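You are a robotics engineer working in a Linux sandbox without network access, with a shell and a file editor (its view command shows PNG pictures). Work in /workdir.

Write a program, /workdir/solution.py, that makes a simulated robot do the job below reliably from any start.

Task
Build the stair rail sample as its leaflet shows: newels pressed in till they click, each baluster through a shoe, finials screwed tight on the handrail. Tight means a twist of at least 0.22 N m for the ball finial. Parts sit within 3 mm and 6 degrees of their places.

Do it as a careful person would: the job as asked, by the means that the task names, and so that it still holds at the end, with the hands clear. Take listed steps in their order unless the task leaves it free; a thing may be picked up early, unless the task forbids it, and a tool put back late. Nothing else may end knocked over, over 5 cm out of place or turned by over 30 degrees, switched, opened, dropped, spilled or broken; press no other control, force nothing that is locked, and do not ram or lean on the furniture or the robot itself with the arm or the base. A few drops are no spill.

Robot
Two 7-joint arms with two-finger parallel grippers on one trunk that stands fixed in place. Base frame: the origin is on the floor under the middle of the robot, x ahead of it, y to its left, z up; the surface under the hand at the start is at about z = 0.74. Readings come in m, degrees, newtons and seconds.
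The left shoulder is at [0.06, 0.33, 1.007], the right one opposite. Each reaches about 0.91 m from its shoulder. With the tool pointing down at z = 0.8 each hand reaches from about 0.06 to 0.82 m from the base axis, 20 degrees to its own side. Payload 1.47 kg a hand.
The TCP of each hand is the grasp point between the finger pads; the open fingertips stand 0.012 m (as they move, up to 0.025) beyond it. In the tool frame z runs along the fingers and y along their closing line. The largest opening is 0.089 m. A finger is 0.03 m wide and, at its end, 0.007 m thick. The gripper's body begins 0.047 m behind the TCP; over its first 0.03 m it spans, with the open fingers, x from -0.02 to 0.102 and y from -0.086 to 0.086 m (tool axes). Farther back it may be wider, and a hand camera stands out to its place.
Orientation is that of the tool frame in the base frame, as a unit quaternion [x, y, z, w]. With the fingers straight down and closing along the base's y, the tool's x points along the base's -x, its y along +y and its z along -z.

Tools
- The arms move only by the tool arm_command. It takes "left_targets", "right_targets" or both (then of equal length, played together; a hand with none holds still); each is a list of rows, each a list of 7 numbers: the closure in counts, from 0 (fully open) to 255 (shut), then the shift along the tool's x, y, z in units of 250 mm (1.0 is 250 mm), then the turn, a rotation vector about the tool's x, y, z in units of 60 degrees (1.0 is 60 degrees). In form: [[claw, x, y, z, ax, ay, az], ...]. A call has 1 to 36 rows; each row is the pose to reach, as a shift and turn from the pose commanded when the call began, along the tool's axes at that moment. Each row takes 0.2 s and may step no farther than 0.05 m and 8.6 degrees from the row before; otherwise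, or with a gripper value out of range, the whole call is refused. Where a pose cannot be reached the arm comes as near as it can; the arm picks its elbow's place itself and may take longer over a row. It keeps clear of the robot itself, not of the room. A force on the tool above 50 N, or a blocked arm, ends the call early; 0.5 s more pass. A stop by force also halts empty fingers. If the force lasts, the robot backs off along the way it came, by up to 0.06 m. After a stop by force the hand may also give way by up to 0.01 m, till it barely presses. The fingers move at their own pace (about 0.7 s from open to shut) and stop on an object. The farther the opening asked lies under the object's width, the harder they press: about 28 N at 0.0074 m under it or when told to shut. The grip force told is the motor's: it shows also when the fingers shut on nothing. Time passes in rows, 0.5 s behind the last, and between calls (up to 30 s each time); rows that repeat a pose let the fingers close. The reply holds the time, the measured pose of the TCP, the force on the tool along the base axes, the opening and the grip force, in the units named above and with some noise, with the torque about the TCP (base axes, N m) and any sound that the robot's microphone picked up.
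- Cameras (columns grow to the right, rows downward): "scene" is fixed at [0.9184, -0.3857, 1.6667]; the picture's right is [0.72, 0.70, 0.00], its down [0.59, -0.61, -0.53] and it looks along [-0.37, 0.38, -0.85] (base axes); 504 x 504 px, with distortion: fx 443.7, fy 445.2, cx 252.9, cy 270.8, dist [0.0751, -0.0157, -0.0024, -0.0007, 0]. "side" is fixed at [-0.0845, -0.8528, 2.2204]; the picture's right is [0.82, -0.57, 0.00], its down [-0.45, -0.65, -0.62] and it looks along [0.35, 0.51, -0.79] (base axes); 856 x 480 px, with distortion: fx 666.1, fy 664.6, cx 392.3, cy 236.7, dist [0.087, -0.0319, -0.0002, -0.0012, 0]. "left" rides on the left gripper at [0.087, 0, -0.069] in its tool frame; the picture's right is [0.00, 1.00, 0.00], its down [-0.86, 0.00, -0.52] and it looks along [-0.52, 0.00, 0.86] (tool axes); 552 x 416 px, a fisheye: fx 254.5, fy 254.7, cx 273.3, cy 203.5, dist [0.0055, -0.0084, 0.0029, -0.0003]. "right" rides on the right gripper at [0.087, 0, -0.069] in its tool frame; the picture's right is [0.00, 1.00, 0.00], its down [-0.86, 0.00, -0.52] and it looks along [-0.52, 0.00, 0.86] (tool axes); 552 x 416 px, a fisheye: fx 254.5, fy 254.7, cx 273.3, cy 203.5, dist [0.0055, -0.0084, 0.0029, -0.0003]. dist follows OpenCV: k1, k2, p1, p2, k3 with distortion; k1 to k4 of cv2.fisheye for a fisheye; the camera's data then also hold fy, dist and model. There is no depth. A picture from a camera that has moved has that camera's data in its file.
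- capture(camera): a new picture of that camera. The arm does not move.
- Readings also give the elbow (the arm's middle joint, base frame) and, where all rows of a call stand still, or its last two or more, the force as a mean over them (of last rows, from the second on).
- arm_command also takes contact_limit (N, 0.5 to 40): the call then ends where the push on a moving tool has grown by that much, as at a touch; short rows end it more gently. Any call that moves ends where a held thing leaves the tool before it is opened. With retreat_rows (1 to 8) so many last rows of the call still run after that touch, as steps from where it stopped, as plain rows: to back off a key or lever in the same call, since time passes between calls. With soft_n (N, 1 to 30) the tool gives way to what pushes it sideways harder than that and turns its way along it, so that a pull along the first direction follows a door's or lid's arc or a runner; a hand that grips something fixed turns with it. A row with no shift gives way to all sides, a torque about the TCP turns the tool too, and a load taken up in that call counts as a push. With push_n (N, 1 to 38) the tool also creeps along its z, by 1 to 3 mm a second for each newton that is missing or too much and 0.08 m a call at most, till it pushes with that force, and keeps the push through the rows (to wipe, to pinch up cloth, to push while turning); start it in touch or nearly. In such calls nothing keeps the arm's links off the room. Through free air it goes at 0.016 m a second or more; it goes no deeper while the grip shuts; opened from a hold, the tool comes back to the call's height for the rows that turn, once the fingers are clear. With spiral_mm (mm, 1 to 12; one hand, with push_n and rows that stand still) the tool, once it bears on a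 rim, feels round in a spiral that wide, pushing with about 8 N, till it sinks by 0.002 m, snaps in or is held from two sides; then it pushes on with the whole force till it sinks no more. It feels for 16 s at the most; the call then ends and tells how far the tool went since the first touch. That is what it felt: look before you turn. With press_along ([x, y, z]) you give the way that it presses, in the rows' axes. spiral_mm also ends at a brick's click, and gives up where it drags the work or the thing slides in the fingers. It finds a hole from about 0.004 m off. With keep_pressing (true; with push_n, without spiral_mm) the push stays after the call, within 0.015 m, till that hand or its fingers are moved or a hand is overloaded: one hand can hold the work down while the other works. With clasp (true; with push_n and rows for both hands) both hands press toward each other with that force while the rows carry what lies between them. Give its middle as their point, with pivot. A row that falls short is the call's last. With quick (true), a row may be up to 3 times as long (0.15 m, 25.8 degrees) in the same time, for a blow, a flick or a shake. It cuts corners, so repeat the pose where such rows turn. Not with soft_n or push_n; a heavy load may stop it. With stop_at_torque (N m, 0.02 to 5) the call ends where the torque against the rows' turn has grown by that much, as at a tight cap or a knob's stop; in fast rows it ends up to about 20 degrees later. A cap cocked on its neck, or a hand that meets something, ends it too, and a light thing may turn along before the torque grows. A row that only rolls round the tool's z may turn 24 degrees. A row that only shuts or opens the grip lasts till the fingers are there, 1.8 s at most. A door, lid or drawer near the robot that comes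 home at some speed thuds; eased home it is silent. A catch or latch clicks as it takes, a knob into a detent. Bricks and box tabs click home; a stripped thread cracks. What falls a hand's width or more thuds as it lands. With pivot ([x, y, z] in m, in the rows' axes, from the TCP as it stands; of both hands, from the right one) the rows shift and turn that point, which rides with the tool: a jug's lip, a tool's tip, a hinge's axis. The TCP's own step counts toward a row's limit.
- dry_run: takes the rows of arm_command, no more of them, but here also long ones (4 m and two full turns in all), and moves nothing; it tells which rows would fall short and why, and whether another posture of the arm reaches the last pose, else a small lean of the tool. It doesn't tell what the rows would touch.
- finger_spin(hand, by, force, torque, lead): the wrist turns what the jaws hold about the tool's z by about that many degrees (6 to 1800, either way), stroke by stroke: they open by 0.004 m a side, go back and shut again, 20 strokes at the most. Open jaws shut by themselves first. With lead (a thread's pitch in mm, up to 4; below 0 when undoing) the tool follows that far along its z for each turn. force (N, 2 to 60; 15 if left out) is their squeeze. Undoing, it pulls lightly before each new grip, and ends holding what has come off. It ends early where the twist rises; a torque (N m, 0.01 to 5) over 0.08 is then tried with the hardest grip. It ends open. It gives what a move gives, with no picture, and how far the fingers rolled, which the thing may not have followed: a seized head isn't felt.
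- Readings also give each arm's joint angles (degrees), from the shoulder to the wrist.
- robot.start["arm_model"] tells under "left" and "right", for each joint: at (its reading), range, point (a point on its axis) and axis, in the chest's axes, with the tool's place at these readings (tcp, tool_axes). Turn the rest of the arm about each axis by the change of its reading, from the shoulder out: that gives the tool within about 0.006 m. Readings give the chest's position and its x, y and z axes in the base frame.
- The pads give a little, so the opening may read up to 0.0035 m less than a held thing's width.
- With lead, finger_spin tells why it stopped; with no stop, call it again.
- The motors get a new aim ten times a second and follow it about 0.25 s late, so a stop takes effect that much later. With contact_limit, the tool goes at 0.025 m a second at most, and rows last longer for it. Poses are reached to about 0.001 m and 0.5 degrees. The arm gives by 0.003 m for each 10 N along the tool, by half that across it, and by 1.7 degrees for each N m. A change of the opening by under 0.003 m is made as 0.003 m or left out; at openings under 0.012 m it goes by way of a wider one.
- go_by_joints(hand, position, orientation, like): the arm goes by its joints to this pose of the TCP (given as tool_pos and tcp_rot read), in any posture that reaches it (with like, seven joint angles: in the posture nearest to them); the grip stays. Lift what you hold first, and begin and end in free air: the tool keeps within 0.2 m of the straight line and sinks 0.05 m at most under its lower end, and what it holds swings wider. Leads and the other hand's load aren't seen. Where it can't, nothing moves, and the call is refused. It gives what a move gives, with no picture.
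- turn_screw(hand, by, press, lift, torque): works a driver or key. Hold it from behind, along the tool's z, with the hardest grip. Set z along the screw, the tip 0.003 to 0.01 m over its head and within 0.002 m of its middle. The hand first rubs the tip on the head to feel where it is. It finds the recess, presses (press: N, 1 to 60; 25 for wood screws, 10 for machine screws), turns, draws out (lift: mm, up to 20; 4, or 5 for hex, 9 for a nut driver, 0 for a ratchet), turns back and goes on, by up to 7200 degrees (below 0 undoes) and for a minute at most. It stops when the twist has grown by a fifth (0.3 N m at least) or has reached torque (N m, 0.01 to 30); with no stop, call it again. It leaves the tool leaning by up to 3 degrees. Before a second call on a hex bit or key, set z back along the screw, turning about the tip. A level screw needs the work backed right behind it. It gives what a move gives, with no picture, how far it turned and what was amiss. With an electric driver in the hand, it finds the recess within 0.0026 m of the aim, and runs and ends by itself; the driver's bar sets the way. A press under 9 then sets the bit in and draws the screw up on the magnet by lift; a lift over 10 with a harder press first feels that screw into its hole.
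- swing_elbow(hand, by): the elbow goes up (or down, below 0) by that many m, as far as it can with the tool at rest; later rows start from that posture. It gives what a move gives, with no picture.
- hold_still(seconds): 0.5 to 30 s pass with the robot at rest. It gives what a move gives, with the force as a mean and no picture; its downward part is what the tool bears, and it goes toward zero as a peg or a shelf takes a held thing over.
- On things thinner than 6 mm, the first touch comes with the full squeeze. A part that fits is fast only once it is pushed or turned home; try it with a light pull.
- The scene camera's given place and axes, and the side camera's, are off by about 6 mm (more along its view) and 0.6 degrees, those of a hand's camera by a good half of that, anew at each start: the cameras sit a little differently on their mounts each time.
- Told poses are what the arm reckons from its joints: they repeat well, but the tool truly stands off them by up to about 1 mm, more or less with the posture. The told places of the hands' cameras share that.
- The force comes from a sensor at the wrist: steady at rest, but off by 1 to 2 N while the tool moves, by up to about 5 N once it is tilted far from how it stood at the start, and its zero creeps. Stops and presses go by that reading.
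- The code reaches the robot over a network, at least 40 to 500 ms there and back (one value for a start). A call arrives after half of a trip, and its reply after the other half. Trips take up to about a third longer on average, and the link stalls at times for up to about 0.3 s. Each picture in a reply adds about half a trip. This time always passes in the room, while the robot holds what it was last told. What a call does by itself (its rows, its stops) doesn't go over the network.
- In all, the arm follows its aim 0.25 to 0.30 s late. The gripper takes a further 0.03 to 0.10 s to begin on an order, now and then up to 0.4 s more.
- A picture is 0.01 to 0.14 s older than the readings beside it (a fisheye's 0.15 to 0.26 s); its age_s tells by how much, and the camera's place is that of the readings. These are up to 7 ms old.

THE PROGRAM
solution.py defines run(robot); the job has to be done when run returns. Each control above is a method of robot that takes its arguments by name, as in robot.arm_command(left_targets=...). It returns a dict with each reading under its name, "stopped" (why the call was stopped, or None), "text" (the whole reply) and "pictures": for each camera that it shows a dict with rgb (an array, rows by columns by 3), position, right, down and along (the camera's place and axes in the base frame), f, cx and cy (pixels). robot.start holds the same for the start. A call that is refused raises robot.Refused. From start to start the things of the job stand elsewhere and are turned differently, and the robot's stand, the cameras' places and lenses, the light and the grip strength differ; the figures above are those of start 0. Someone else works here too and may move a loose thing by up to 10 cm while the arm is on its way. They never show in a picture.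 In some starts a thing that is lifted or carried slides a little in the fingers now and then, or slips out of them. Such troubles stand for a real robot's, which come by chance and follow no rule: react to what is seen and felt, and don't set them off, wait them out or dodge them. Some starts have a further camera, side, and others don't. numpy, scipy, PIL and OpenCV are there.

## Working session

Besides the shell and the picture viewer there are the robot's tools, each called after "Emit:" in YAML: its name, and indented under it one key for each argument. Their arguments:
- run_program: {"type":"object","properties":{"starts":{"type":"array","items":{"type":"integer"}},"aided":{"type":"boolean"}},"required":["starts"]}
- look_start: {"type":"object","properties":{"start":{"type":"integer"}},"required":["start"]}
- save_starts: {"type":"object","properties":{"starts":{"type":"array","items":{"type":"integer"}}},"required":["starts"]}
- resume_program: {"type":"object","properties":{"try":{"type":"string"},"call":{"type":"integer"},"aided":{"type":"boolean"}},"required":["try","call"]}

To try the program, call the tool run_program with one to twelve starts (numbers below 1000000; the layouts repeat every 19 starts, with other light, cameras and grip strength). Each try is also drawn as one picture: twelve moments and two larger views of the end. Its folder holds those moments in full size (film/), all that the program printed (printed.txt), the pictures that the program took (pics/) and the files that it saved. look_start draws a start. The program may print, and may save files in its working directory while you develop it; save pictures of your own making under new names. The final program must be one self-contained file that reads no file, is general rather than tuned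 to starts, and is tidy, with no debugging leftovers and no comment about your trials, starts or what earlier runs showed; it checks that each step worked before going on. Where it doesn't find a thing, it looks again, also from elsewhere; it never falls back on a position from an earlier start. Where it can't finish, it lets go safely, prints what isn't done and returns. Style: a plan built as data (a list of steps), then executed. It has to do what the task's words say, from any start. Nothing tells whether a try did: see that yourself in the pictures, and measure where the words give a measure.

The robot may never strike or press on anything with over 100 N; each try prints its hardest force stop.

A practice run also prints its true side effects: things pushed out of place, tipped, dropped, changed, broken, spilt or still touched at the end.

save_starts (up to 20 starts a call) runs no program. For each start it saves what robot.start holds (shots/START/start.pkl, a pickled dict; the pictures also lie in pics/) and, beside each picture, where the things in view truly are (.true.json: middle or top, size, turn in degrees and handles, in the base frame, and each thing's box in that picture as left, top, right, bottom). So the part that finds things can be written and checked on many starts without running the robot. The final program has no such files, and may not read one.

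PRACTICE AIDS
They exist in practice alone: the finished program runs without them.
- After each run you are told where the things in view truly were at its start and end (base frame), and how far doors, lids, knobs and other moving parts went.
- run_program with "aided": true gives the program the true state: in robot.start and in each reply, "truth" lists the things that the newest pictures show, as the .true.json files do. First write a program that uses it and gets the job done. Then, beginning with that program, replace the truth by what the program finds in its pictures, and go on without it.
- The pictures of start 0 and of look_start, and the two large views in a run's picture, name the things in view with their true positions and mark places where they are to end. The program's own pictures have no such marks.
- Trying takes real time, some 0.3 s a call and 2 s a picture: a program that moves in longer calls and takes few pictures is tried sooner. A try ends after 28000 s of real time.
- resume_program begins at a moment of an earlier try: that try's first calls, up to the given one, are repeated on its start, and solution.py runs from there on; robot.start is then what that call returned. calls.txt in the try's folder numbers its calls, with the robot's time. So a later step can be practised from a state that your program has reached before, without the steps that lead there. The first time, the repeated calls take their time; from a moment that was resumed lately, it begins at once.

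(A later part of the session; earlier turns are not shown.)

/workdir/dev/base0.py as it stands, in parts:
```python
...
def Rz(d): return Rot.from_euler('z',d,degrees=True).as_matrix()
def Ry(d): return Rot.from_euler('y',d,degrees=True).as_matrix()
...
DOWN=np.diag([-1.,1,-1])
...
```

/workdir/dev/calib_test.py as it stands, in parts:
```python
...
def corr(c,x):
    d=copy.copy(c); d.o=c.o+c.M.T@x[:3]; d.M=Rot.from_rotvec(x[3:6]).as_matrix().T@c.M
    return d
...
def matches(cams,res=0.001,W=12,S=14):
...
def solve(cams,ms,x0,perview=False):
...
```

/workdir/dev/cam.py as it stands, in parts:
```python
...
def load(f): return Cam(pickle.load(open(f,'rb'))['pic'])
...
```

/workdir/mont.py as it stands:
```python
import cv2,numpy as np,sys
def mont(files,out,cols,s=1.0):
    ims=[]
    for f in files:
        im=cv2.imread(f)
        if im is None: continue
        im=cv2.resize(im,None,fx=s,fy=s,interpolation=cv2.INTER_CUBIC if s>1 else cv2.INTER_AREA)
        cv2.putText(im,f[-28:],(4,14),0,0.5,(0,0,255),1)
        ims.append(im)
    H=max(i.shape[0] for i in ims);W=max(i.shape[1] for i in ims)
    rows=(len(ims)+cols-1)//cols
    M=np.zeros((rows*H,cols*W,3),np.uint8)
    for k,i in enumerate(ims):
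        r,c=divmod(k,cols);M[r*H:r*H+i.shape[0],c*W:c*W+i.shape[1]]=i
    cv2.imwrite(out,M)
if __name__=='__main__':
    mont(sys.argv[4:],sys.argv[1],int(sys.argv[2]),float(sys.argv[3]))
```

```bash
cd /workdir; cat > dev/kin0.py <<'E'
def skew_rot(axis,ang):
    K=np.array([[0,-axis[2],axis[1]],[axis[2],0,-axis[0]],[-axis[1],axis[0],0]])
    return np.eye(3)+np.sin(ang)[:,None,None]*K+(1-np.cos(ang))[:,None,None]*(K@K)
class Chain:
    def __init__(s,m,chest):
        s.at=np.radians(m['at']);s.lim=np.radians(m['range']);s.pt=np.array(m['point'])+chest
        s.ax=np.array(m['axis']);s.ax/=np.linalg.norm(s.ax,axis=1,keepdims=True)
        s.p0=np.array(m['tcp'])+chest;U,_,V=np.linalg.svd(np.array(m['tool_axes']).T);s.R0=U@V
    def fk(s,q):
        q=np.atleast_2d(q);n=len(q);R=np.tile(np.eye(3),(n,1,1));t=np.zeros((n,3));P=[];A=[]
        for i in range(7):
            p=R@s.pt[i]+t;P.append(p);A.append(R@s.ax[i])
            R=R@skew_rot(s.ax[i],q[:,i]-s.at[i]);t=p-R@s.pt[i]
        return R@s.p0+t,R@s.R0,np.stack(P,1),np.stack(A,1)
    def ik(s,p,R,q0,it=60,pull=0.0):
        q=np.array(np.atleast_2d(q0),float)
        for k in range(it):
            pc,Rc,P,A=s.fk(q)
            e=np.c_[p-pc,0.25*Rot.from_matrix(R@Rc.transpose(0,2,1)).as_rotvec()]
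            e*=np.minimum(1,0.1/(np.linalg.norm(e,axis=1,keepdims=True)+1e-9))
            J=np.concatenate([np.cross(A,pc[:,None]-P),0.25*A],2).transpose(0,2,1)
            Ji=J.transpose(0,2,1)@np.linalg.inv(J@J.transpose(0,2,1)+1e-4*np.eye(6))
            dq=(Ji@e[...,None])[...,0]
            if pull and k<it-8:
                g=-pull*q*np.array([0,0,1,0,.3,0,.1]);dq+=g-(Ji@(J@g[...,None]))[...,0]
            q=np.clip(q+dq,s.lim[:,0]+.05,s.lim[:,1]-.05)
        pc,Rc,_,_=s.fk(q)
        return q,np.linalg.norm(p-pc,axis=1)+0.25*Rot.from_matrix(R@Rc.transpose(0,2,1)).magnitude()
    def best(s,p,R):
        az=np.arctan2(p[1]-s.pt[0][1],p[0]-s.pt[0][0])*s.ax[0][2]
        q0=np.array([[az,0.2,0,1.7,0,j6,j7] for j6 in (1.2,-0.5) for j7 in (-2,0,2)])
        q,e=s.ik(p,R,q0,pull=0.3)
        c=e*1000+np.abs(q[:,2])+np.abs(q[:,4])*.3+np.abs(q[:,6])*.1
        k=c.argmin();return q[k],e[k]
def ori(yaw,tilt=0): return Rz(yaw)@DOWN@Ry(tilt)
E
cat dev/base0.py dev/kin0.py > dev/k0.py
python3 - <<'E'
import sys;sys.path.insert(0,'dev')
from k0 import *
d=pickle.load(open('shots/0/start.pkl','rb'))
C={h:Chain(d['arm_model'][h],np.array(d['chest position'])) for h in ('left','right')}
for s in (1,5,13):
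    e=pickle.load(open(f'shots/{s}/start.pkl','rb'))
    for h in C:
        p,R,P,A=C[h].fk(np.radians(e[h+'_joint angles']));print(p-e[h+'_tool_pos'],e[h+'_joint angles'])
for h in C: 
    p,R,P,A=C[h].fk(np.zeros(7));print(np.round(P[0],4),np.round(A[0],3),p,np.round(R,3))
for tilt in (0,30,60,80,90):
  for x in (0.35,0.45,0.6,0.8):
    q,e=C['left'].best(np.array([x,0.15,0.8]),ori(180,tilt));print(tilt,x,np.round(np.degrees(q)),round(e,4),np.round(ori(180,tilt)[:,2],2))
E
```

```text
[[ 0.00031824  0.00076904 -0.00016558]] [64.1, -23.5, -35.1, 117.3, -13.4, 82.4, -146.9]
[[ 3.81289435e-04 -8.55995051e-04 -4.10130610e-05]] [71.0, -19.4, -56.5, 118.6, -16.9, 73.2, -158.8]
[[-0.00065489 -0.00036606 -0.00070954]] [24.3, 6.7, 15.0, 95.1, -1.8, 78.5, -140.5]
[[-0.00039691 -0.00023584 -0.00031821]] [-64.2, -20.0, 36.2, 116.2, 11.8, 80.4, 148.4]
[[9.33718554e-05 2.45306418e-05 1.23445584e-04]] [66.9, -17.7, -42.3, 113.6, -12.0, 79.9, -151.9]
[[6.51815672e-04 3.06622435e-04 9.51314894e-05]] [-54.2, -15.4, 7.9, 120.0, 2.2, 75.2, 132.8]
[[ 0.0599  0.33    1.0069]
 [ 0.0599  0.33    1.0069]
 [ 0.0599  0.33    1.2999]
 [ 0.1124  0.33    1.2999]
 [ 0.0349  0.33    1.6425]
 [ 0.0349  0.33    1.6425]
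 [-0.0411  0.33    1.7395]] [[ 0.  0. -1.]
 [-0.  1.  0.]
 [-0.  0. -1.]
 [-0.  1.  0.]
 [-0.  0. -1.]
 [-0.  1.  0.]
 [-0.  0. -1.]] [[-0.0411318   0.32997516  1.88931193]] [[[-1. -0.  0.]
  [ 0. -1. -0.]
  [ 0. -0.  1.]]]
[[ 0.0599 -0.33    1.0069]
 [ 0.0599 -0.33    1.0069]
 [ 0.0599 -0.33    1.2999]
 [ 0.1124 -0.33    1.2999]
 [ 0.035  -0.33    1.6424]
 [ 0.035  -0.33    1.6424]
 [-0.041  -0.33    1.7394]] [[ 0.  0.  1.]
 [ 0.  1.  0.]
 [ 0.  0.  1.]
 [ 0.  1. -0.]
 [ 0.  0.  1.]
 [ 0.  1. -0.]
 [ 0.  0.  1.]] [[-0.0409625  -0.3300483   1.88920024]] [[[-1. -0.  0.]
  [ 0. -1.  0.]
  [ 0.  0.  1.]]]
0 0.35 [ 31.  -5.   0. 155.   0.  30.  32.] 0.0 [ 0.  0. -1.]
0 0.45 [ 25.   9.  -0. 137.   0.  34.  25.] 0.0 [ 0.  0. -1.]
0 0.6 [ 19.  31.  -1. 104.   1.  45.  18.] 0.0 [ 0.  0. -1.]
0 0.8 [14. 66. -0. 42.  0. 72. 14.] 0.0466 [ 0.  0. -1.]
30 0.35 [ 62.   6.   1. 159.  90. -27. -30.] 0.0 [ 0.5  -0.   -0.87]
30 0.45 [ 44.  15.   3. 143.  91. -22. -49.] 0.0 [ 0.5  -0.   -0.87]
30 0.6 [ 50.  27. -29. 130.   0.  -1.  26.] 0.0 [ 0.5  -0.   -0.87]
30 0.8 [19. 53. -7. 78. -8. 21. 24.] 0.0 [ 0.5  -0.   -0.87]
60 0.35 [ 72.  37.   2. 166.  64. -70.  23.] 0.0 [ 0.87 -0.   -0.5 ]
60 0.45 [ 50.  37.  -0. 156.  45. -69.  11.] 0.0 [ 0.87 -0.   -0.5 ]
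60 0.6 [ 34.  41.  -2. 133.  34. -55.  -2.] 0.0 [ 0.87 -0.   -0.5 ]
60 0.8 [ 29.  60.  -9.  88.  37. -28. -14.] 0.0 [ 0.87 -0.   -0.5 ]
80 0.35 [ 73.  61.   1. 155.  71. -92.  34.] 0.0015 [ 0.98 -0.   -0.17]
80 0.45 [ 55.  58.  -4. 147.  50. -92.  22.] 0.0081 [ 0.98 -0.   -0.17]
80 0.6 [ 29.  59.   3. 124.  31. -84.  -1.] 0.0 [ 0.98 -0.   -0.17]
80 0.8 [ 21.  74.   1.  79.  27. -55. -13.] 0.0 [ 0.98 -0.   -0.17]
90 0.35 [ 82.  71.  -5. 149.  80. -92.  39.] 0.0012 [ 1. -0. -0.]
90 0.45 [ 68.  69. -14. 141.  60. -92.  32.] 0.007 [ 1. -0. -0.]
90 0.6 [  26.   38.    4.  135. -150.   85.  172.] 0.0099 [ 1. -0. -0.]
90 0.8 [ 20.  84.   3.  67.  23. -64. -13.] 0.0 [ 1. -0. -0.]
```

```bash
cd /workdir; cat > dev/b1.py <<'E'
class B1:
    def __init__(s,robot):
        s.r=robot; s.last=robot.start; s.claw={'left':0,'right':0}
        s.C={h:Chain(robot.start['arm_model'][h],np.array(robot.start['chest position'])) for h in s.claw}
        s.cmd={h:s.pose(h) for h in s.claw}; s.f=open('log.txt','w')
    def log(s,*a): print(*a,file=s.f,flush=True)
    def pose(s,h):
        return np.array(s.last[h+'_tool_pos']),Rot.from_quat(s.last[h+'_tcp_rot']).as_matrix()
    def rep(s,tag,h,t):
        p,R=s.cmd[h];p1,R1=s.pose(h)
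        s.log(tag,h,np.round(p,4),'err',np.round((p1-p)*1000,1),np.round(Rot.from_matrix(R1@R.T).as_rotvec(degrees=True),2),s.last['stopped'],'J',s.last[h+'_joint angles'],'F',s.last[h+'_force'],'w',s.last[h+'_grip_width'],'t',s.last['time_s'],round(time.time()-t,2))
    def move(s,h,p,R=None,claw=None,step=0.04,astep=8,hold=0,**kw):
        p0,R0=s.cmd[h]
        if R is None: R=R0
        if claw is not None: s.claw[h]=claw
        d=R0.T@(np.array(p)-p0); rv=Rot.from_matrix(R0.T@R).as_rotvec(degrees=True)
        n=int(max(1,np.ceil(np.linalg.norm(d)/step),np.ceil(np.linalg.norm(rv)/astep)))
        rows=[[s.claw[h],*(d*k/n/0.25),*(rv*k/n/60)] for k in list(range(1,n+1))+[n]*hold]
        rows=[[float(x) for x in r] for r in rows]
        t=time.time()
        s.last=s.r.arm_command(**{h+'_targets':rows},**kw)
        s.cmd[h]=(np.array(p,float),R); s.rep('move',h,t)
        if s.last['stopped'] or kw: s.log(s.last['text'])
        if s.last['stopped']: s.cmd[h]=s.pose(h)
        return s.last
    def go(s,h,p,R):
        q,e=s.C[h].best(np.array(p),R); t=time.time()
        if e>0.001: s.log('unreach',p,e); return False
        try: s.last=s.r.go_by_joints(hand=h,position=[float(x) for x in p],orientation=[float(x) for x in Rot.from_matrix(R).as_quat()],like=[float(x) for x in np.degrees(q)])
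        except s.r.Refused as e: s.log('refused',e); return False
        s.cmd[h]=(np.array(p,float),R); s.rep('go',h,t); s.log('   like',np.round(np.degrees(q),1),[k for k in s.last if k not in s.r.start]); return True
    def snap(s,cam,name):
        r=s.r.capture(camera=cam); pic=r['pictures'][cam]
        cv2.imwrite(name+'.png',pic['rgb'][...,::-1])
        pickle.dump(dict(pic=dict(pic),truth=r.get('truth'),cmd=dict(s.cmd),last={k:v for k,v in s.last.items() if k!='pictures'}),open(name+'.pkl','wb'))
        if cam in s.cmd:
            p,R=s.cmd[cam]
            s.log('snap',name,np.round(R.T@(pic['position']-p)*1000,2),np.round(R.T@pic['along'],4),np.round(R.T@pic['right'],4),pic['age_s'])
        return pic
    def peek(s,h,target,yaw,tilt,dist,name,zmin=0.80,shifts=((0,0,0),)):
        R=ori(yaw,tilt);cam=np.array([0.087,0,-0.069]); ax=np.array([-0.44,0,0.898])
        p=np.array(target)-R@(cam+ax*dist); p[2]=max(p[2],zmin)
        hi=np.array([p[0],p[1],max(p[2],1.04)])
        if not s.go(h,hi,R): return
        for k,d in enumerate(shifts):
            s.move(h,p+d,hold=3); s.snap(h,f'{name}{k}')
        s.move(h,hi)
E
cat dev/base0.py dev/kin0.py dev/b1.py > solution.py; cat >> solution.py <<'E'
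def run(robot):
    b=B1(robot)
    T={}
    for t in robot.start['truth']: T.setdefault(t['name'],[]).append(t)
    c=lambda n,k=0:np.array(T[n][k]['centre'])
    mode={(0.557,0.087):0,(0.564,-0.032):1,(0.464,-0.095):2,(0.471,-0.027):3}[tuple(T['oak sample base'][0]['centre'][:2])]
    b.go('right',[0.35,-0.45,1.1],ori(180)); b.go('left',[0.4,0.4,1.1],ori(180))
    h='right' if mode in(2,3) else 'left'; sg=1 if h=='left' else -1
    for k,(x,y,z,yaw,tilt) in enumerate([(0.5,0.33,1.02,60,0),(0.5,0.33,1.02,140,0),(0.5,0.33,1.02,220,0),(0.5,0.33,1.02,300,0),(0.6,0.4,1.02,180,20),(0.6,0.2,1.02,180,0),(0.5,0.4,1.0,130,-10),(0.5,0.4,1.05,230,25)]):
        b.go(h,[x,y*sg,z+(0.02 if mode==1 else 0)],ori(yaw*sg,tilt))
        if k==1: b.snap(h,'early')
        b.move(h,b.cmd[h][0],hold=2)
        b.snap(h,h[0].upper()+str(k))
        if k==1: b.move(h,b.cmd[h][0],hold=5); b.snap(h,'late')
    if mode==0:
        b.peek('left',c('white newel'),180,20,0.17,'wn',shifts=((0,0,0),(0,0.09,0),(0,-0.09,0)))
        b.peek('left',c('oak newel'),235,25,0.18,'on',shifts=((0,0,0),(0.05,0.07,0),(-0.05,-0.07,0)))
        b.peek('left',c('white newel skirt'),180,20,0.15,'ws')
        b.peek('left',c('white newel skirt'),270,-10,0.16,'wsb')
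        b.peek('left',c('ball finial'),283,25,0.15,'fa')
        b.peek('left',c('ball finial'),190,-15,0.15,'fb')
        b.peek('left',c('oak newel skirt'),180,10,0.15,'os')
        b.peek('left',[0.448,0.25,0.76],90,-25,0.16,'hr')
        b.peek('left',[0.448,0.20,0.76],180,25,0.16,'hrb')
    if mode==1:
        b.peek('left',c('oak newel')+[0,0,0.01],100,-25,0.22,'ons',zmin=0.92)
        b.peek('left',c('white newel')+[0,0,0.01],10,-25,0.25,'wns',zmin=0.92)
        b.go('left',[0.5,0.15,1.12],ori(90))
        b.go('right',[0.5,-0.15,1.12],ori(90,-55))
        b.go('right',[0.5,-0.13,1.14],ori(270,60))
        b.move('right',b.cmd['right'][0],hold=2)
        b.snap('right','g0')
        b.move('left',b.cmd['left'][0],claw=160,hold=5);b.snap('right','g1');b.snap('left','own160')
        b.move('left',b.cmd['left'][0],claw=255,hold=5);b.snap('right','g2');b.snap('left','own255')
        b.move('left',b.cmd['left'][0],ori(180),claw=0,hold=3);b.snap('right','g3')
        b.move('left',b.cmd['left'][0],ori(270),claw=0,hold=3);b.snap('right','g4')
        b.move('left',b.cmd['left'][0],claw=160,hold=5);b.snap('right','g5')
        b.move('left',b.cmd['left'][0],claw=255,hold=5);b.snap('right','g6')
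    if mode==2:
        B=c('oak sample base')
        b.peek('right',B+[0,-0.05,0],180,25,0.17,'ba',shifts=((0,0,0),(0,0.1,0),(0,0.2,0)),zmin=0.83)
        b.peek('right',B+[0,0.02,0],180,-15,0.17,'bb',shifts=((0,0,0),(0,0.12,0)),zmin=0.84)
        b.peek('right',c('oak shoe rail')+[0,0.04,0],180,20,0.17,'sr',shifts=((0,0,0),(0,0.06,0)))
        b.peek('right',c('iron shoe',3),180,20,0.14,'sa',zmin=0.79)
        b.peek('right',c('iron shoe',3),180,-20,0.16,'sb',zmin=0.80)
    if mode==3:
        b.peek('right',[0.48,-0.34,0.85],284,-25,0.22,'bal',zmin=0.9,shifts=((0,0,0),(0,0,0.08)))
        b.peek('right',[0.48,-0.34,0.85],104,-25,0.22,'bam',zmin=0.9,shifts=((0,0,0),(0,0,0.08)))
        b.go('right',[0.35,-0.45,1.1],ori(180))
        b.peek('left',[0.47,0.18,0.76],90,-25,0.18,'be',zmin=0.83)
E
```

```text
(no output)
```

Emit:
run_program:
  starts: [0,2,5,14]
  aided: true

```text
start 0: the program ran to its end; ended at 129 s after 73 calls; force stops 0; side effects: none; picture: runs/005_start0/film.png
truly, at the start (base frame, m): oak sample base middle [0.557, 0.087, 0.763], turned -88.0 degrees; oak shoe rail middle [0.709, 0.122, 0.748], turned 73.0 degrees; iron shoe middle [0.711, -0.08, 0.751], turned 158.0 degrees; twisted baluster middle [0.546, -0.231, 0.843], turned -97.0 degrees; iron shoe middle [0.584, -0.334, 0.751], turned -137.0 degrees; knuckle baluster middle [0.486, -0.224, 0.843], turned -97.0 degrees; iron shoe middle [0.826, -0.145, 0.751], turned -75.0 degrees; knuckle baluster middle [0.605, -0.239, 0.843], turned -97.0 degrees; iron shoe middle [0.398, -0.288, 0.751], turned -18.0 degrees; twisted baluster middle [0.665, -0.246, 0.843], turned -97.0 degrees; white newel skirt middle [0.439, 0.546, 0.753], turned 99.0 degrees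; oak newel skirt middle [0.689, 0.452, 0.753], turned 173.0 degrees; oak handrail middle [0.448, 0.053, 0.76], turned -90.0 degrees; white newel middle [0.392, 0.376, 0.761], turned -85.0 degrees; oak newel middle [0.68, 0.578, 0.761], turned -35.0 degrees; ball finial middle [0.574, 0.568, 0.757], turned -167.0 degrees
truly, at the end (base frame, m): oak sample base middle [0.557, 0.087, 0.763], turned -88.0 degrees; oak shoe rail middle [0.709, 0.122, 0.748], turned 73.0 degrees; iron shoe middle [0.711, -0.08, 0.751], turned 158.0 degrees; twisted baluster middle [0.546, -0.231, 0.843], turned -97.0 degrees; iron shoe middle [0.584, -0.334, 0.751], turned -137.0 degrees; knuckle baluster middle [0.486, -0.224, 0.843], turned -97.0 degrees; iron shoe middle [0.826, -0.145, 0.751], turned -75.0 degrees; knuckle baluster middle [0.605, -0.239, 0.843], turned -97.0 degrees; iron shoe middle [0.398, -0.288, 0.751], turned -18.0 degrees; twisted baluster middle [0.665, -0.246, 0.843], turned -97.0 degrees; white newel skirt middle [0.439, 0.546, 0.753], turned 99.0 degrees; oak newel skirt middle [0.689, 0.452, 0.753], turned 173.0 degrees; oak handrail middle [0.448, 0.053, 0.76], turned -90.0 degrees; white newel middle [0.392, 0.376, 0.761], turned -85.0 degrees; oak newel middle [0.68, 0.578, 0.761], turned -35.0 degrees; ball finial middle [0.574, 0.568, 0.757], turned -167.0 degrees

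start 2: the program ran to its end; ended at 79 s after 56 calls; force stops 0; side effects: none; picture: runs/005_start2/film.png
truly, at the start (base frame, m): oak sample base middle [0.564, -0.032, 0.763], turned -87.0 degrees; oak shoe rail middle [0.704, -0.126, 0.748], turned 94.0 degrees; iron shoe middle [0.57, -0.488, 0.751], turned 150.0 degrees; twisted baluster middle [0.501, -0.349, 0.843], turned -73.0 degrees; iron shoe middle [0.683, -0.484, 0.751], turned 176.0 degrees; knuckle baluster middle [0.444, -0.367, 0.843], turned -73.0 degrees; iron shoe middle [0.868, -0.358, 0.751], turned -161.0 degrees; knuckle baluster middle [0.559, -0.332, 0.843], turned -73.0 degrees; iron shoe middle [0.475, -0.458, 0.751], turned -141.0 degrees; twisted baluster middle [0.616, -0.315, 0.843], turned -73.0 degrees; white newel skirt middle [0.788, 0.393, 0.753], turned -44.0 degrees; oak newel skirt middle [0.631, 0.457, 0.753], turned -161.0 degrees; oak handrail middle [0.442, -0.014, 0.76], turned -88.0 degrees; white newel middle [0.709, 0.164, 0.856], turned -93.0 degrees; oak newel middle [0.607, 0.34, 0.856], turned -111.0 degrees; ball finial middle [0.44, 0.298, 0.757], turned 26.0 degrees
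truly, at the end (base frame, m): oak sample base middle [0.564, -0.032, 0.763], turned -87.0 degrees; oak shoe rail middle [0.704, -0.126, 0.748], turned 94.0 degrees; iron shoe middle [0.57, -0.488, 0.751], turned 150.0 degrees; twisted baluster middle [0.501, -0.349, 0.843], turned -73.0 degrees; iron shoe middle [0.683, -0.484, 0.751], turned 176.0 degrees; knuckle baluster middle [0.444, -0.367, 0.843], turned -73.0 degrees; iron shoe middle [0.868, -0.358, 0.751], turned -161.0 degrees; knuckle baluster middle [0.559, -0.332, 0.843], turned -73.0 degrees; iron shoe middle [0.475, -0.458, 0.751], turned -141.0 degrees; twisted baluster middle [0.616, -0.315, 0.843], turned -73.0 degrees; white newel skirt middle [0.788, 0.393, 0.753], turned -44.0 degrees; oak newel skirt middle [0.631, 0.457, 0.753], turned -161.0 degrees; oak handrail middle [0.442, -0.014, 0.76], turned -88.0 degrees; white newel middle [0.709, 0.164, 0.856], turned -93.0 degrees; oak newel middle [0.607, 0.34, 0.856], turned -111.0 degrees; ball finial middle [0.44, 0.298, 0.757], turned 26.0 degrees

start 5: the program ran to its end; ended at 102 s after 57 calls; force stops 0; side effects: none; picture: runs/005_start5/film.png
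truly, at the start (base frame, m): oak sample base middle [0.464, -0.095, 0.763], turned -87.0 degrees; oak shoe rail middle [0.578, -0.168, 0.748], turned -93.0 degrees; iron shoe middle [0.374, -0.475, 0.751], turned 91.0 degrees; twisted baluster middle [0.445, -0.372, 0.843], turned -85.0 degrees; iron shoe middle [0.516, -0.454, 0.751], turned 146.0 degrees; knuckle baluster middle [0.385, -0.378, 0.843], turned -85.0 degrees; iron shoe middle [0.47, -0.525, 0.751], turned 6.0 degrees; knuckle baluster middle [0.504, -0.367, 0.843], turned -85.0 degrees; iron shoe middle [0.594, -0.456, 0.751], turned 175.0 degrees; twisted baluster middle [0.564, -0.361, 0.843], turned -85.0 degrees; white newel skirt middle [0.7, 0.21, 0.753], turned -18.0 degrees; oak newel skirt middle [0.658, 0.385, 0.753], turned -53.0 degrees; oak handrail middle [0.334, -0.09, 0.76], turned 93.0 degrees; white newel middle [0.603, 0.113, 0.761], turned -105.0 degrees; oak newel middle [0.513, 0.334, 0.761], turned 142.0 degrees; ball finial middle [0.386, 0.345, 0.757], turned 100.0 degrees
truly, at the end (base frame, m): oak sample base middle [0.464, -0.095, 0.763], turned -87.0 degrees; oak shoe rail middle [0.578, -0.168, 0.748], turned -93.0 degrees; iron shoe middle [0.374, -0.475, 0.751], turned 91.0 degrees; twisted baluster middle [0.445, -0.372, 0.843], turned -85.0 degrees; iron shoe middle [0.516, -0.454, 0.751], turned 146.0 degrees; knuckle baluster middle [0.385, -0.378, 0.843], turned -85.0 degrees; iron shoe middle [0.47, -0.525, 0.751], turned 6.0 degrees; knuckle baluster middle [0.504, -0.367, 0.843], turned -85.0 degrees; iron shoe middle [0.594, -0.456, 0.751], turned 175.0 degrees; twisted baluster middle [0.564, -0.361, 0.843], turned -85.0 degrees; white newel skirt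 middle [0.7, 0.21, 0.753], turned -18.0 degrees; oak newel skirt middle [0.658, 0.385, 0.753], turned -53.0 degrees; oak handrail middle [0.334, -0.09, 0.76], turned 93.0 degrees; white newel middle [0.603, 0.113, 0.761], turned -105.0 degrees; oak newel middle [0.513, 0.334, 0.761], turned 142.0 degrees; ball finial middle [0.386, 0.345, 0.757], turned 100.0 degrees

start 14: the program ran to its end; ended at 66 s after 46 calls; force stops 0; side effects: none; picture: runs/005_start14/film.png
truly, at the start (base frame, m): oak sample base middle [0.471, -0.027, 0.763], turned 88.0 degrees; oak shoe rail middle [0.596, -0.033, 0.748], turned 89.0 degrees; iron shoe middle [0.768, -0.429, 0.751], turned 27.0 degrees; twisted baluster middle [0.454, -0.348, 0.843], turned -76.0 degrees; iron shoe middle [0.302, -0.369, 0.751], turned 16.0 degrees; knuckle baluster middle [0.396, -0.362, 0.843], turned -76.0 degrees; iron shoe middle [0.69, -0.327, 0.751], turned -172.0 degrees; knuckle baluster middle [0.512, -0.334, 0.843], turned -76.0 degrees; iron shoe middle [0.573, -0.512, 0.751], turned -6.0 degrees; twisted baluster middle [0.571, -0.32, 0.843], turned -76.0 degrees; white newel skirt middle [0.292, 0.343, 0.753], turned -98.0 degrees; oak newel skirt middle [0.572, 0.401, 0.753], turned -72.0 degrees; oak handrail middle [0.307, 0.035, 0.76], turned -93.0 degrees; white newel middle [0.678, 0.338, 0.761], turned 78.0 degrees; oak newel middle [0.375, 0.28, 0.761], turned 93.0 degrees; ball finial middle [0.47, 0.409, 0.757], turned -24.0 degrees
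truly, at the end (base frame, m): oak sample base middle [0.471, -0.027, 0.763], turned 88.0 degrees; oak shoe rail middle [0.596, -0.033, 0.748], turned 89.0 degrees; iron shoe middle [0.768, -0.429, 0.751], turned 27.0 degrees; twisted baluster middle [0.454, -0.348, 0.843], turned -76.0 degrees; iron shoe middle [0.302, -0.369, 0.751], turned 16.0 degrees; knuckle baluster middle [0.396, -0.362, 0.843], turned -76.0 degrees; iron shoe middle [0.69, -0.327, 0.751], turned -172.0 degrees; knuckle baluster middle [0.512, -0.334, 0.843], turned -76.0 degrees; iron shoe middle [0.573, -0.512, 0.751], turned -6.0 degrees; twisted baluster middle [0.571, -0.32, 0.843], turned -76.0 degrees; white newel skirt middle [0.292, 0.343, 0.753], turned -98.0 degrees; oak newel skirt middle [0.572, 0.401, 0.753], turned -72.0 degrees; oak handrail middle [0.307, 0.035, 0.76], turned -93.0 degrees; white newel middle [0.678, 0.338, 0.761], turned 78.0 degrees; oak newel middle [0.375, 0.28, 0.761], turned 93.0 degrees; ball finial middle [0.47, 0.409, 0.757], turned -24.0 degrees
```

```bash
cd /workdir; head -42 runs/005_start2/log.txt | cut -c1-230; grep -h -E "refused|unreach" runs/005*/log.txt
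```

```text
go right [ 0.35 -0.45  1.1 ] err [ 0.  -0.1 -0.1] [ 0.11  0.11 -0.23] None J [-20.0, -31.3, -1.8, 123.8, -0.9, 87.5, -21.3] F [0.0, 0.0, 0.2] w 0.0889 t 3.1 5.41
   like [-20.9 -31.4  -1.1 123.9  -0.6  87.5 -21.8] []
go left [0.4 0.4 1.1] err [-0.6 -0.1 -0.3] [ 0.11 -0.    0.34] None J [-8.7, -25.1, -2.1, 119.4, -1.1, 85.7, -10.3] F [0.4, -0.1, 0.7] w 0.0889 t 6.5 5.93
   like [-11.  -25.   -0.5 119.2  -0.2  85.8 -11.4] []
go left [0.5  0.33 1.04] err [ 0.3  0.2 -0.6] [0.14 0.21 0.  ] None J [5.2, -7.3, -4.8, 112.9, -0.7, 74.6, -119.3] F [0.5, 0.0, 0.8] w 0.0889 t 9.5 5.85
   like [   1.5   -7.6   -1.4  113.2   -0.2   74.4 -119.8] []
move left [0.5  0.33 1.04] err [ 0.2  0.3 -0.4] [0.04 0.16 0.26] None J [5.2, -7.4, -4.8, 113.0, -0.7, 74.6, -119.2] F [0.4, 0.1, 0.9] w 0.0889 t 10.7 1.98
snap L0 [ 86.26   0.2  -69.5 ] [-0.5168  0.0049  0.8561] [ 0.0026  1.     -0.0042] 0.193
go left [0.5  0.33 1.04] err [-0.3  0.1 -0.1] [0.   0.   0.01] None J [0.7, -7.6, -0.7, 113.2, -0.1, 74.4, -39.9] F [0.4, 0.0, 0.5] w 0.0889 t 13.3 4.18
   like [ 5.000e-01 -7.600e+00 -5.000e-01  1.132e+02 -1.000e-01  7.440e+01
 -4.000e+01] []
snap early [ 85.84  -0.23 -69.4 ] [-5.181e-01 -1.000e-04  8.554e-01] [-8.e-04  1.e+00 -5.e-04] 0.181
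move left [0.5  0.33 1.04] err [-0.3  0.2  0. ] [ 0.    0.   -0.13] None J [0.7, -7.6, -0.7, 113.2, -0.1, 74.4, -40.0] F [0.4, 0.2, 0.6] w 0.0889 t 14.7 2.77
snap L1 [ 85.76  -0.16 -69.4 ] [-5.180e-01 -6.000e-04  8.554e-01] [-1.9e-03  1.0e+00 -5.0e-04] 0.184
move left [0.5  0.33 1.04] err [-0.3  0.2 -0.1] [ 0.    0.   -0.13] None J [0.7, -7.6, -0.7, 113.2, -0.1, 74.4, -40.0] F [0.4, 0.1, 0.7] w 0.0889 t 16.8 3.59
snap late [ 85.76  -0.16 -69.4 ] [-5.180e-01 -6.000e-04  8.554e-01] [-1.9e-03  1.0e+00 -4.0e-04] 0.191
go left [0.5  0.33 1.04] err [-0.4 -0.1 -0.1] [0.22 0.08 0.13] None J [-3.6, -7.6, 3.5, 113.2, 0.3, 74.4, 39.8] F [0.5, 0.0, 0.5] w 0.0889 t 19.4 5.65
   like [-5.000e-01 -7.600e+00  5.000e-01  1.132e+02  1.000e-01  7.440e+01
  3.990e+01] []
move left [0.5  0.33 1.04] err [-0.4  0.  -0.2] [ 0.18  0.19 -0.01] None J [-3.6, -7.6, 3.4, 113.2, 0.3, 74.4, 39.7] F [0.4, -0.1, 0.5] w 0.0889 t 20.6 3.48
snap L2 [ 86.45  -0.82 -69.6 ] [-0.5166 -0.0032  0.8562] [-0.0012  1.      0.003 ] 0.181
go left [0.5  0.33 1.04] err [-0.5  0.1 -0.2] [ 0.11  0.2  -0.  ] None J [-8.0, -7.6, 7.5, 113.2, 0.9, 74.5, 119.2] F [0.3, 0.1, 0.4] w 0.0889 t 23.1 6.73
   like [ -1.5  -7.6   1.4 113.2   0.2  74.4 119.8] []
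move left [0.5  0.33 1.04] err [-0.6  0.1 -0.3] [ 0.11  0.2  -0.1 ] None J [-8.0, -7.6, 7.5, 113.2, 0.9, 74.5, 119.1] F [0.4, 0.1, 0.3] w 0.0889 t 24.3 2.67
snap L3 [ 87.69  -0.29 -69.5 ] [-0.5145 -0.0021  0.8576] [-0.0023  1.      0.0011] 0.204
go left [0.6  0.4  1.04] err [-0.1  0.7  0.2] [ 0.11 -0.04  0.02] None J [-6.7, -1.9, -1.6, 113.7, 3.5, 48.5, -10.1] F [-0.1, 0.2, 0.0] w 0.0889 t 27.9 7.98
   like [-8.200e+00 -1.900e+00 -1.000e-01  1.137e+02  3.800e+00  4.850e+01
 -1.030e+01] []
move left [0.6  0.4  1.04] err [-0.1  0.   0.4] [ 0.23 -0.04  0.04] None J [-6.7, -1.9, -1.5, 113.7, 3.4, 48.5, -10.0] F [0.2, 0.0, 0.3] w 0.0889 t 29.1 3.13
snap L4 [ 86.22  -0.2  -69.93] [-0.518  -0.0039  0.8553] [-0.001   1.      0.0039] 0.186
go left [0.6  0.2  1.04] err [-0.1 -0.3  0.3] [ 0.11 -0.    0.  ] None J [13.1, 15.5, 0.6, 85.4, -0.2, 79.2, 13.8] F [0.3, 0.5, 0.0] w 0.0889 t 30.8 3.2
   like [13.7 15.4 -0.2 85.5  0.1 79.1 13.5] []
move left [0.6  0.2  1.04] err [-0.1  0.1 -0.1] [0.   0.11 0.11] None J [13.0, 15.4, 0.6, 85.4, -0.2, 79.2, 13.7] F [0.3, 0.2, 0.4] w 0.0889 t 32.0 3.16
snap L5 [ 86.1  -0.7 -69.4] [-5.182e-01  1.000e-04  8.553e-01] [8.e-04 1.e+00 3.e-04] 0.185
go left [0.5  0.4  1.02] err [-0.3  0.3 -0.1] [-0.03  0.14  0.12] None J [0.4, -1.6, -5.2, 109.3, -8.5, 78.4, -52.5] F [1.0, -0.2, 0.5] w 0.0889 t 34.3 5.54
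   like [-4.800e+00 -1.700e+00 -1.000e-01  1.094e+02 -8.300e+00  7.820e+01
 -5.270e+01] []
move left [0.5  0.4  1.02] err [ 0.1 -0.2  0. ] [0.03 0.24 0.23] None J [0.5, -1.5, -5.2, 109.2, -8.5, 78.4, -52.4] F [0.5, -0.3, 0.1] w 0.0889 t 35.5 2.68
snap L6 [ 86.33  -0.32 -69.04] [-0.5198  0.003   0.8543] [ 0.0022  1.     -0.0022] 0.191
go left [0.5  0.4  1.07] err [ 0.  -0.1  0. ] [ 0.21 -0.   -0.04] None J [-7.0, -20.0, 5.4, 126.7, -19.9, 57.6, 56.7] F [0.3, -0.1, -0.1] w 0.0889 t 38.8 7.1
   like [ -6.  -20.    4.5 126.6 -20.1  57.8  56.9] []
move left [0.5  0.4  1.07] err [0.1 0.1 0.1] [ 0.21 -0.   -0.04] None J [-7.0, -20.0, 5.4, 126.7, -19.9, 57.6, 56.7] F [0.4, -0.2, 0.2] w 0.0889 t 40.0 3.21
```

```bash
cd /workdir; python3 dev/calib_test.py 2>&1 >/dev/null; python3 - <<'E'
import sys;sys.path.insert(0,'dev')
from calib_test import *
for s,h in ((0,'L'),(2,'L'),(5,'R'),(14,'R')):
    d=f'runs/005_start{s}'
    cams=[load(f'{d}/{h}{k}.pkl') for k in range(8)]
    x=np.zeros(7)
    for it in range(2):
        ms=matches([corr(c,x) for c in cams],S=14 if it==0 else 5)
        x,e=solve(cams,ms,x)
    print(d,h,len(ms),np.round(x[:3]*1000,2),np.round(np.degrees(x[3:6]),3),round(x[6]*1000,2),'rms',round(e,3))
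    x2,e=solve(cams,ms,x,True);print('  pv',np.round(x2[:3]*1000,2),np.round(np.degrees(x2[3:6]),3),round(x2[6]*1000,2),round(e,3));
    print(np.round(x2[7:].reshape(-1,6)*np.r_[[1000]*3,[57.3]*3],2).T)
    np.save(f'{d}/{h}cal.npy',x2[:7])
E
python3 mont.py v/a.png 3 1.1 runs/005_start0/{wn0,wn1,wn2,on0,on1,on2}.png;python3 mont.py v/b.png 3 1.1 runs/005_start0/{ws0,wsb0,os0,fa0,fb0,hr0}.png
```

```text
runs/005_start0 L 904 [-2.24  3.1   2.86] [-0.024  0.037  0.309] 0.5 rms 0.323
  pv [-2.28  2.79  3.08] [-0.028  0.034  0.33 ] 0.03 0.178
[[-0.22  0.03 -0.07  0.01  0.12 -0.04 -0.05  0.25]
 [ 0.07  0.1  -0.29 -0.52  0.17  0.11 -0.14  0.2 ]
 [-0.12  0.03 -0.04 -0.1   0.5  -0.26  0.02  0.17]
 [-0.04  0.01 -0.03 -0.09  0.03  0.06 -0.01  0.03]
 [ 0.01  0.01 -0.03  0.01 -0.01  0.01 -0.    0.01]
 [ 0.02 -0.03  0.02  0.03 -0.01 -0.02 -0.04  0.02]]
runs/005_start2 L 937 [2.88 2.3  1.36] [-0.301  0.283  0.016] 0.06 rms 0.307
  pv [2.86 2.58 1.43] [-0.289  0.284  0.113] 0.03 0.157
[[-0.4  -0.03 -0.08  0.16  0.13  0.09 -0.04  0.05]
 [ 0.04  0.19 -0.79 -0.3   0.07  0.32 -0.3   0.2 ]
 [-0.2   0.02 -0.03 -0.17  0.46 -0.9   0.08  0.31]
 [ 0.06 -0.01 -0.13  0.03 -0.01  0.03 -0.07 -0.01]
 [ 0.07  0.04 -0.07 -0.14  0.02 -0.   -0.   -0.02]
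 [ 0.09  0.03 -0.01 -0.04 -0.01 -0.05  0.03  0.  ]]
runs/005_start5 R 991 [-4.4   0.22 -7.47] [-0.229  0.209 -0.42 ] 0.05 rms 0.293
  pv [-4.72  0.31 -7.8 ] [-0.339  0.303 -0.562] 0.02 0.12
[[-0.21  0.13 -0.11 -0.02  0.19  0.22 -0.   -0.2 ]
 [-0.   -0.11  0.04  0.13 -0.1   0.07 -0.55  0.3 ]
 [-0.09  0.15 -0.07 -0.45  0.01  0.5  -0.02  0.02]
 [ 0.07 -0.04  0.02  0.27  0.   -0.04 -0.13  0.18]
 [-0.11 -0.04  0.1   0.09 -0.04 -0.    0.01  0.11]
 [-0.04 -0.01  0.07  0.03 -0.02  0.01 -0.01  0.01]]
runs/005_start14 R 997 [ 1.17  0.65 -3.17] [-0.122 -0.073  0.527] -0.95 rms 0.328
  pv [ 0.98  0.56 -3.01] [-0.232  0.067  0.322] 0.02 0.18
[[-0.43  0.07  0.   -0.15 -0.02  0.58  0.14 -0.06]
 [-0.04 -0.29  0.02  0.19  0.07  0.15 -0.69  0.09]
 [-0.09  0.04  0.06 -0.22  0.4   0.09 -0.16 -0.01]
 [ 0.01 -0.18  0.04  0.29 -0.03 -0.17 -0.22  0.14]
 [-0.18 -0.01  0.13 -0.01 -0.01 -0.    0.01  0.04]
 [-0.08  0.01  0.12  0.01 -0.02  0.05 -0.01 -0.03]]
```

View /workdir/v/a.png

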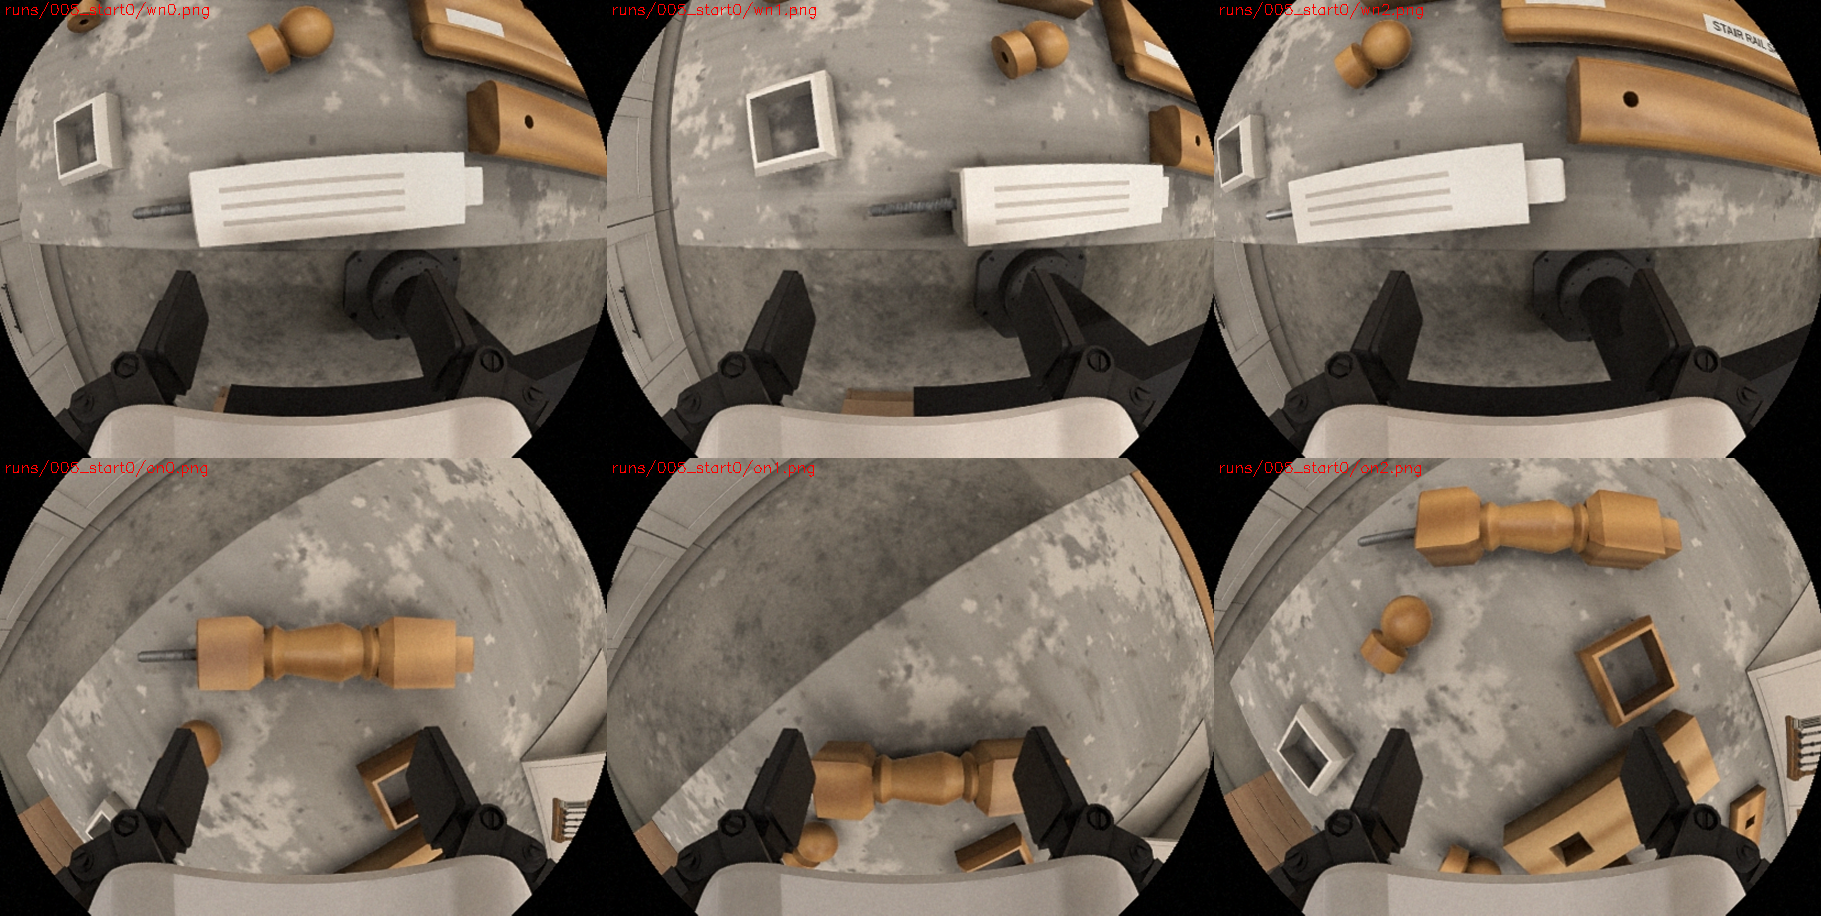

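View /workdir/v/b.png

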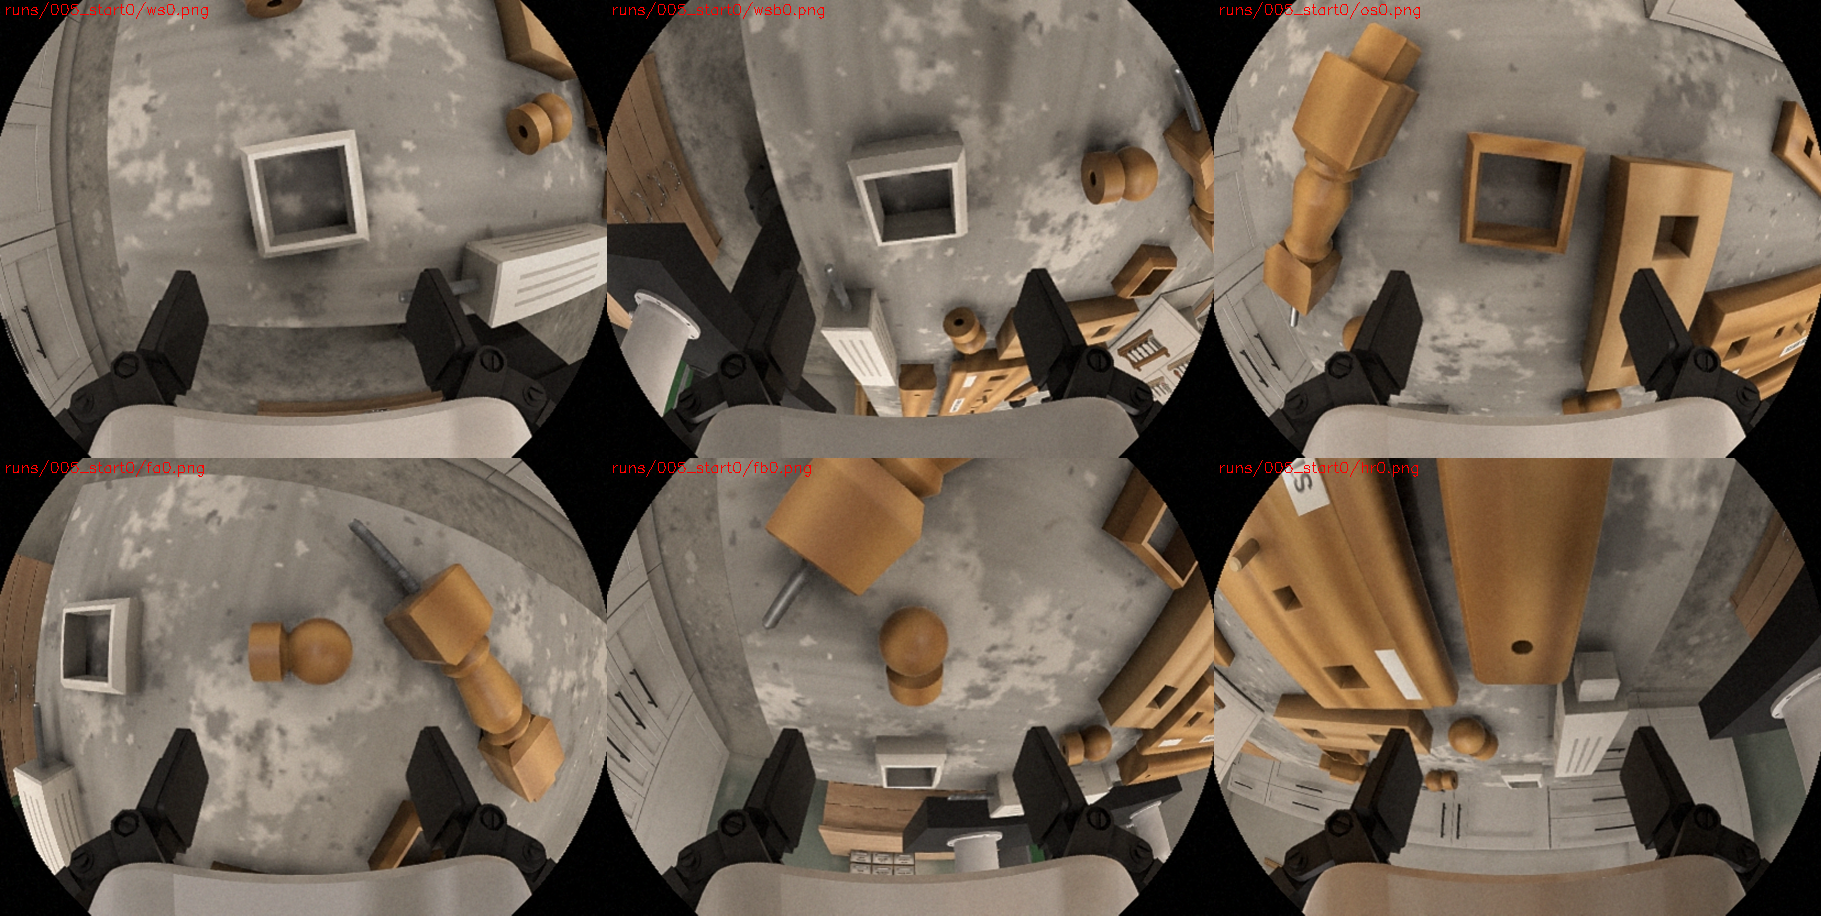

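```bash
cd /workdir; python3 mont.py v/a.png 3 1.1 runs/005_start5/{ba1,bb0,sr0,sa0}.png runs/005_start14/{bal0,bam1}.png;python3 mont.py v/b.png 3 1.1 runs/005_start2/{g0,g1,g3,g4,g6,own160}.png
```

```text
(no output)
```

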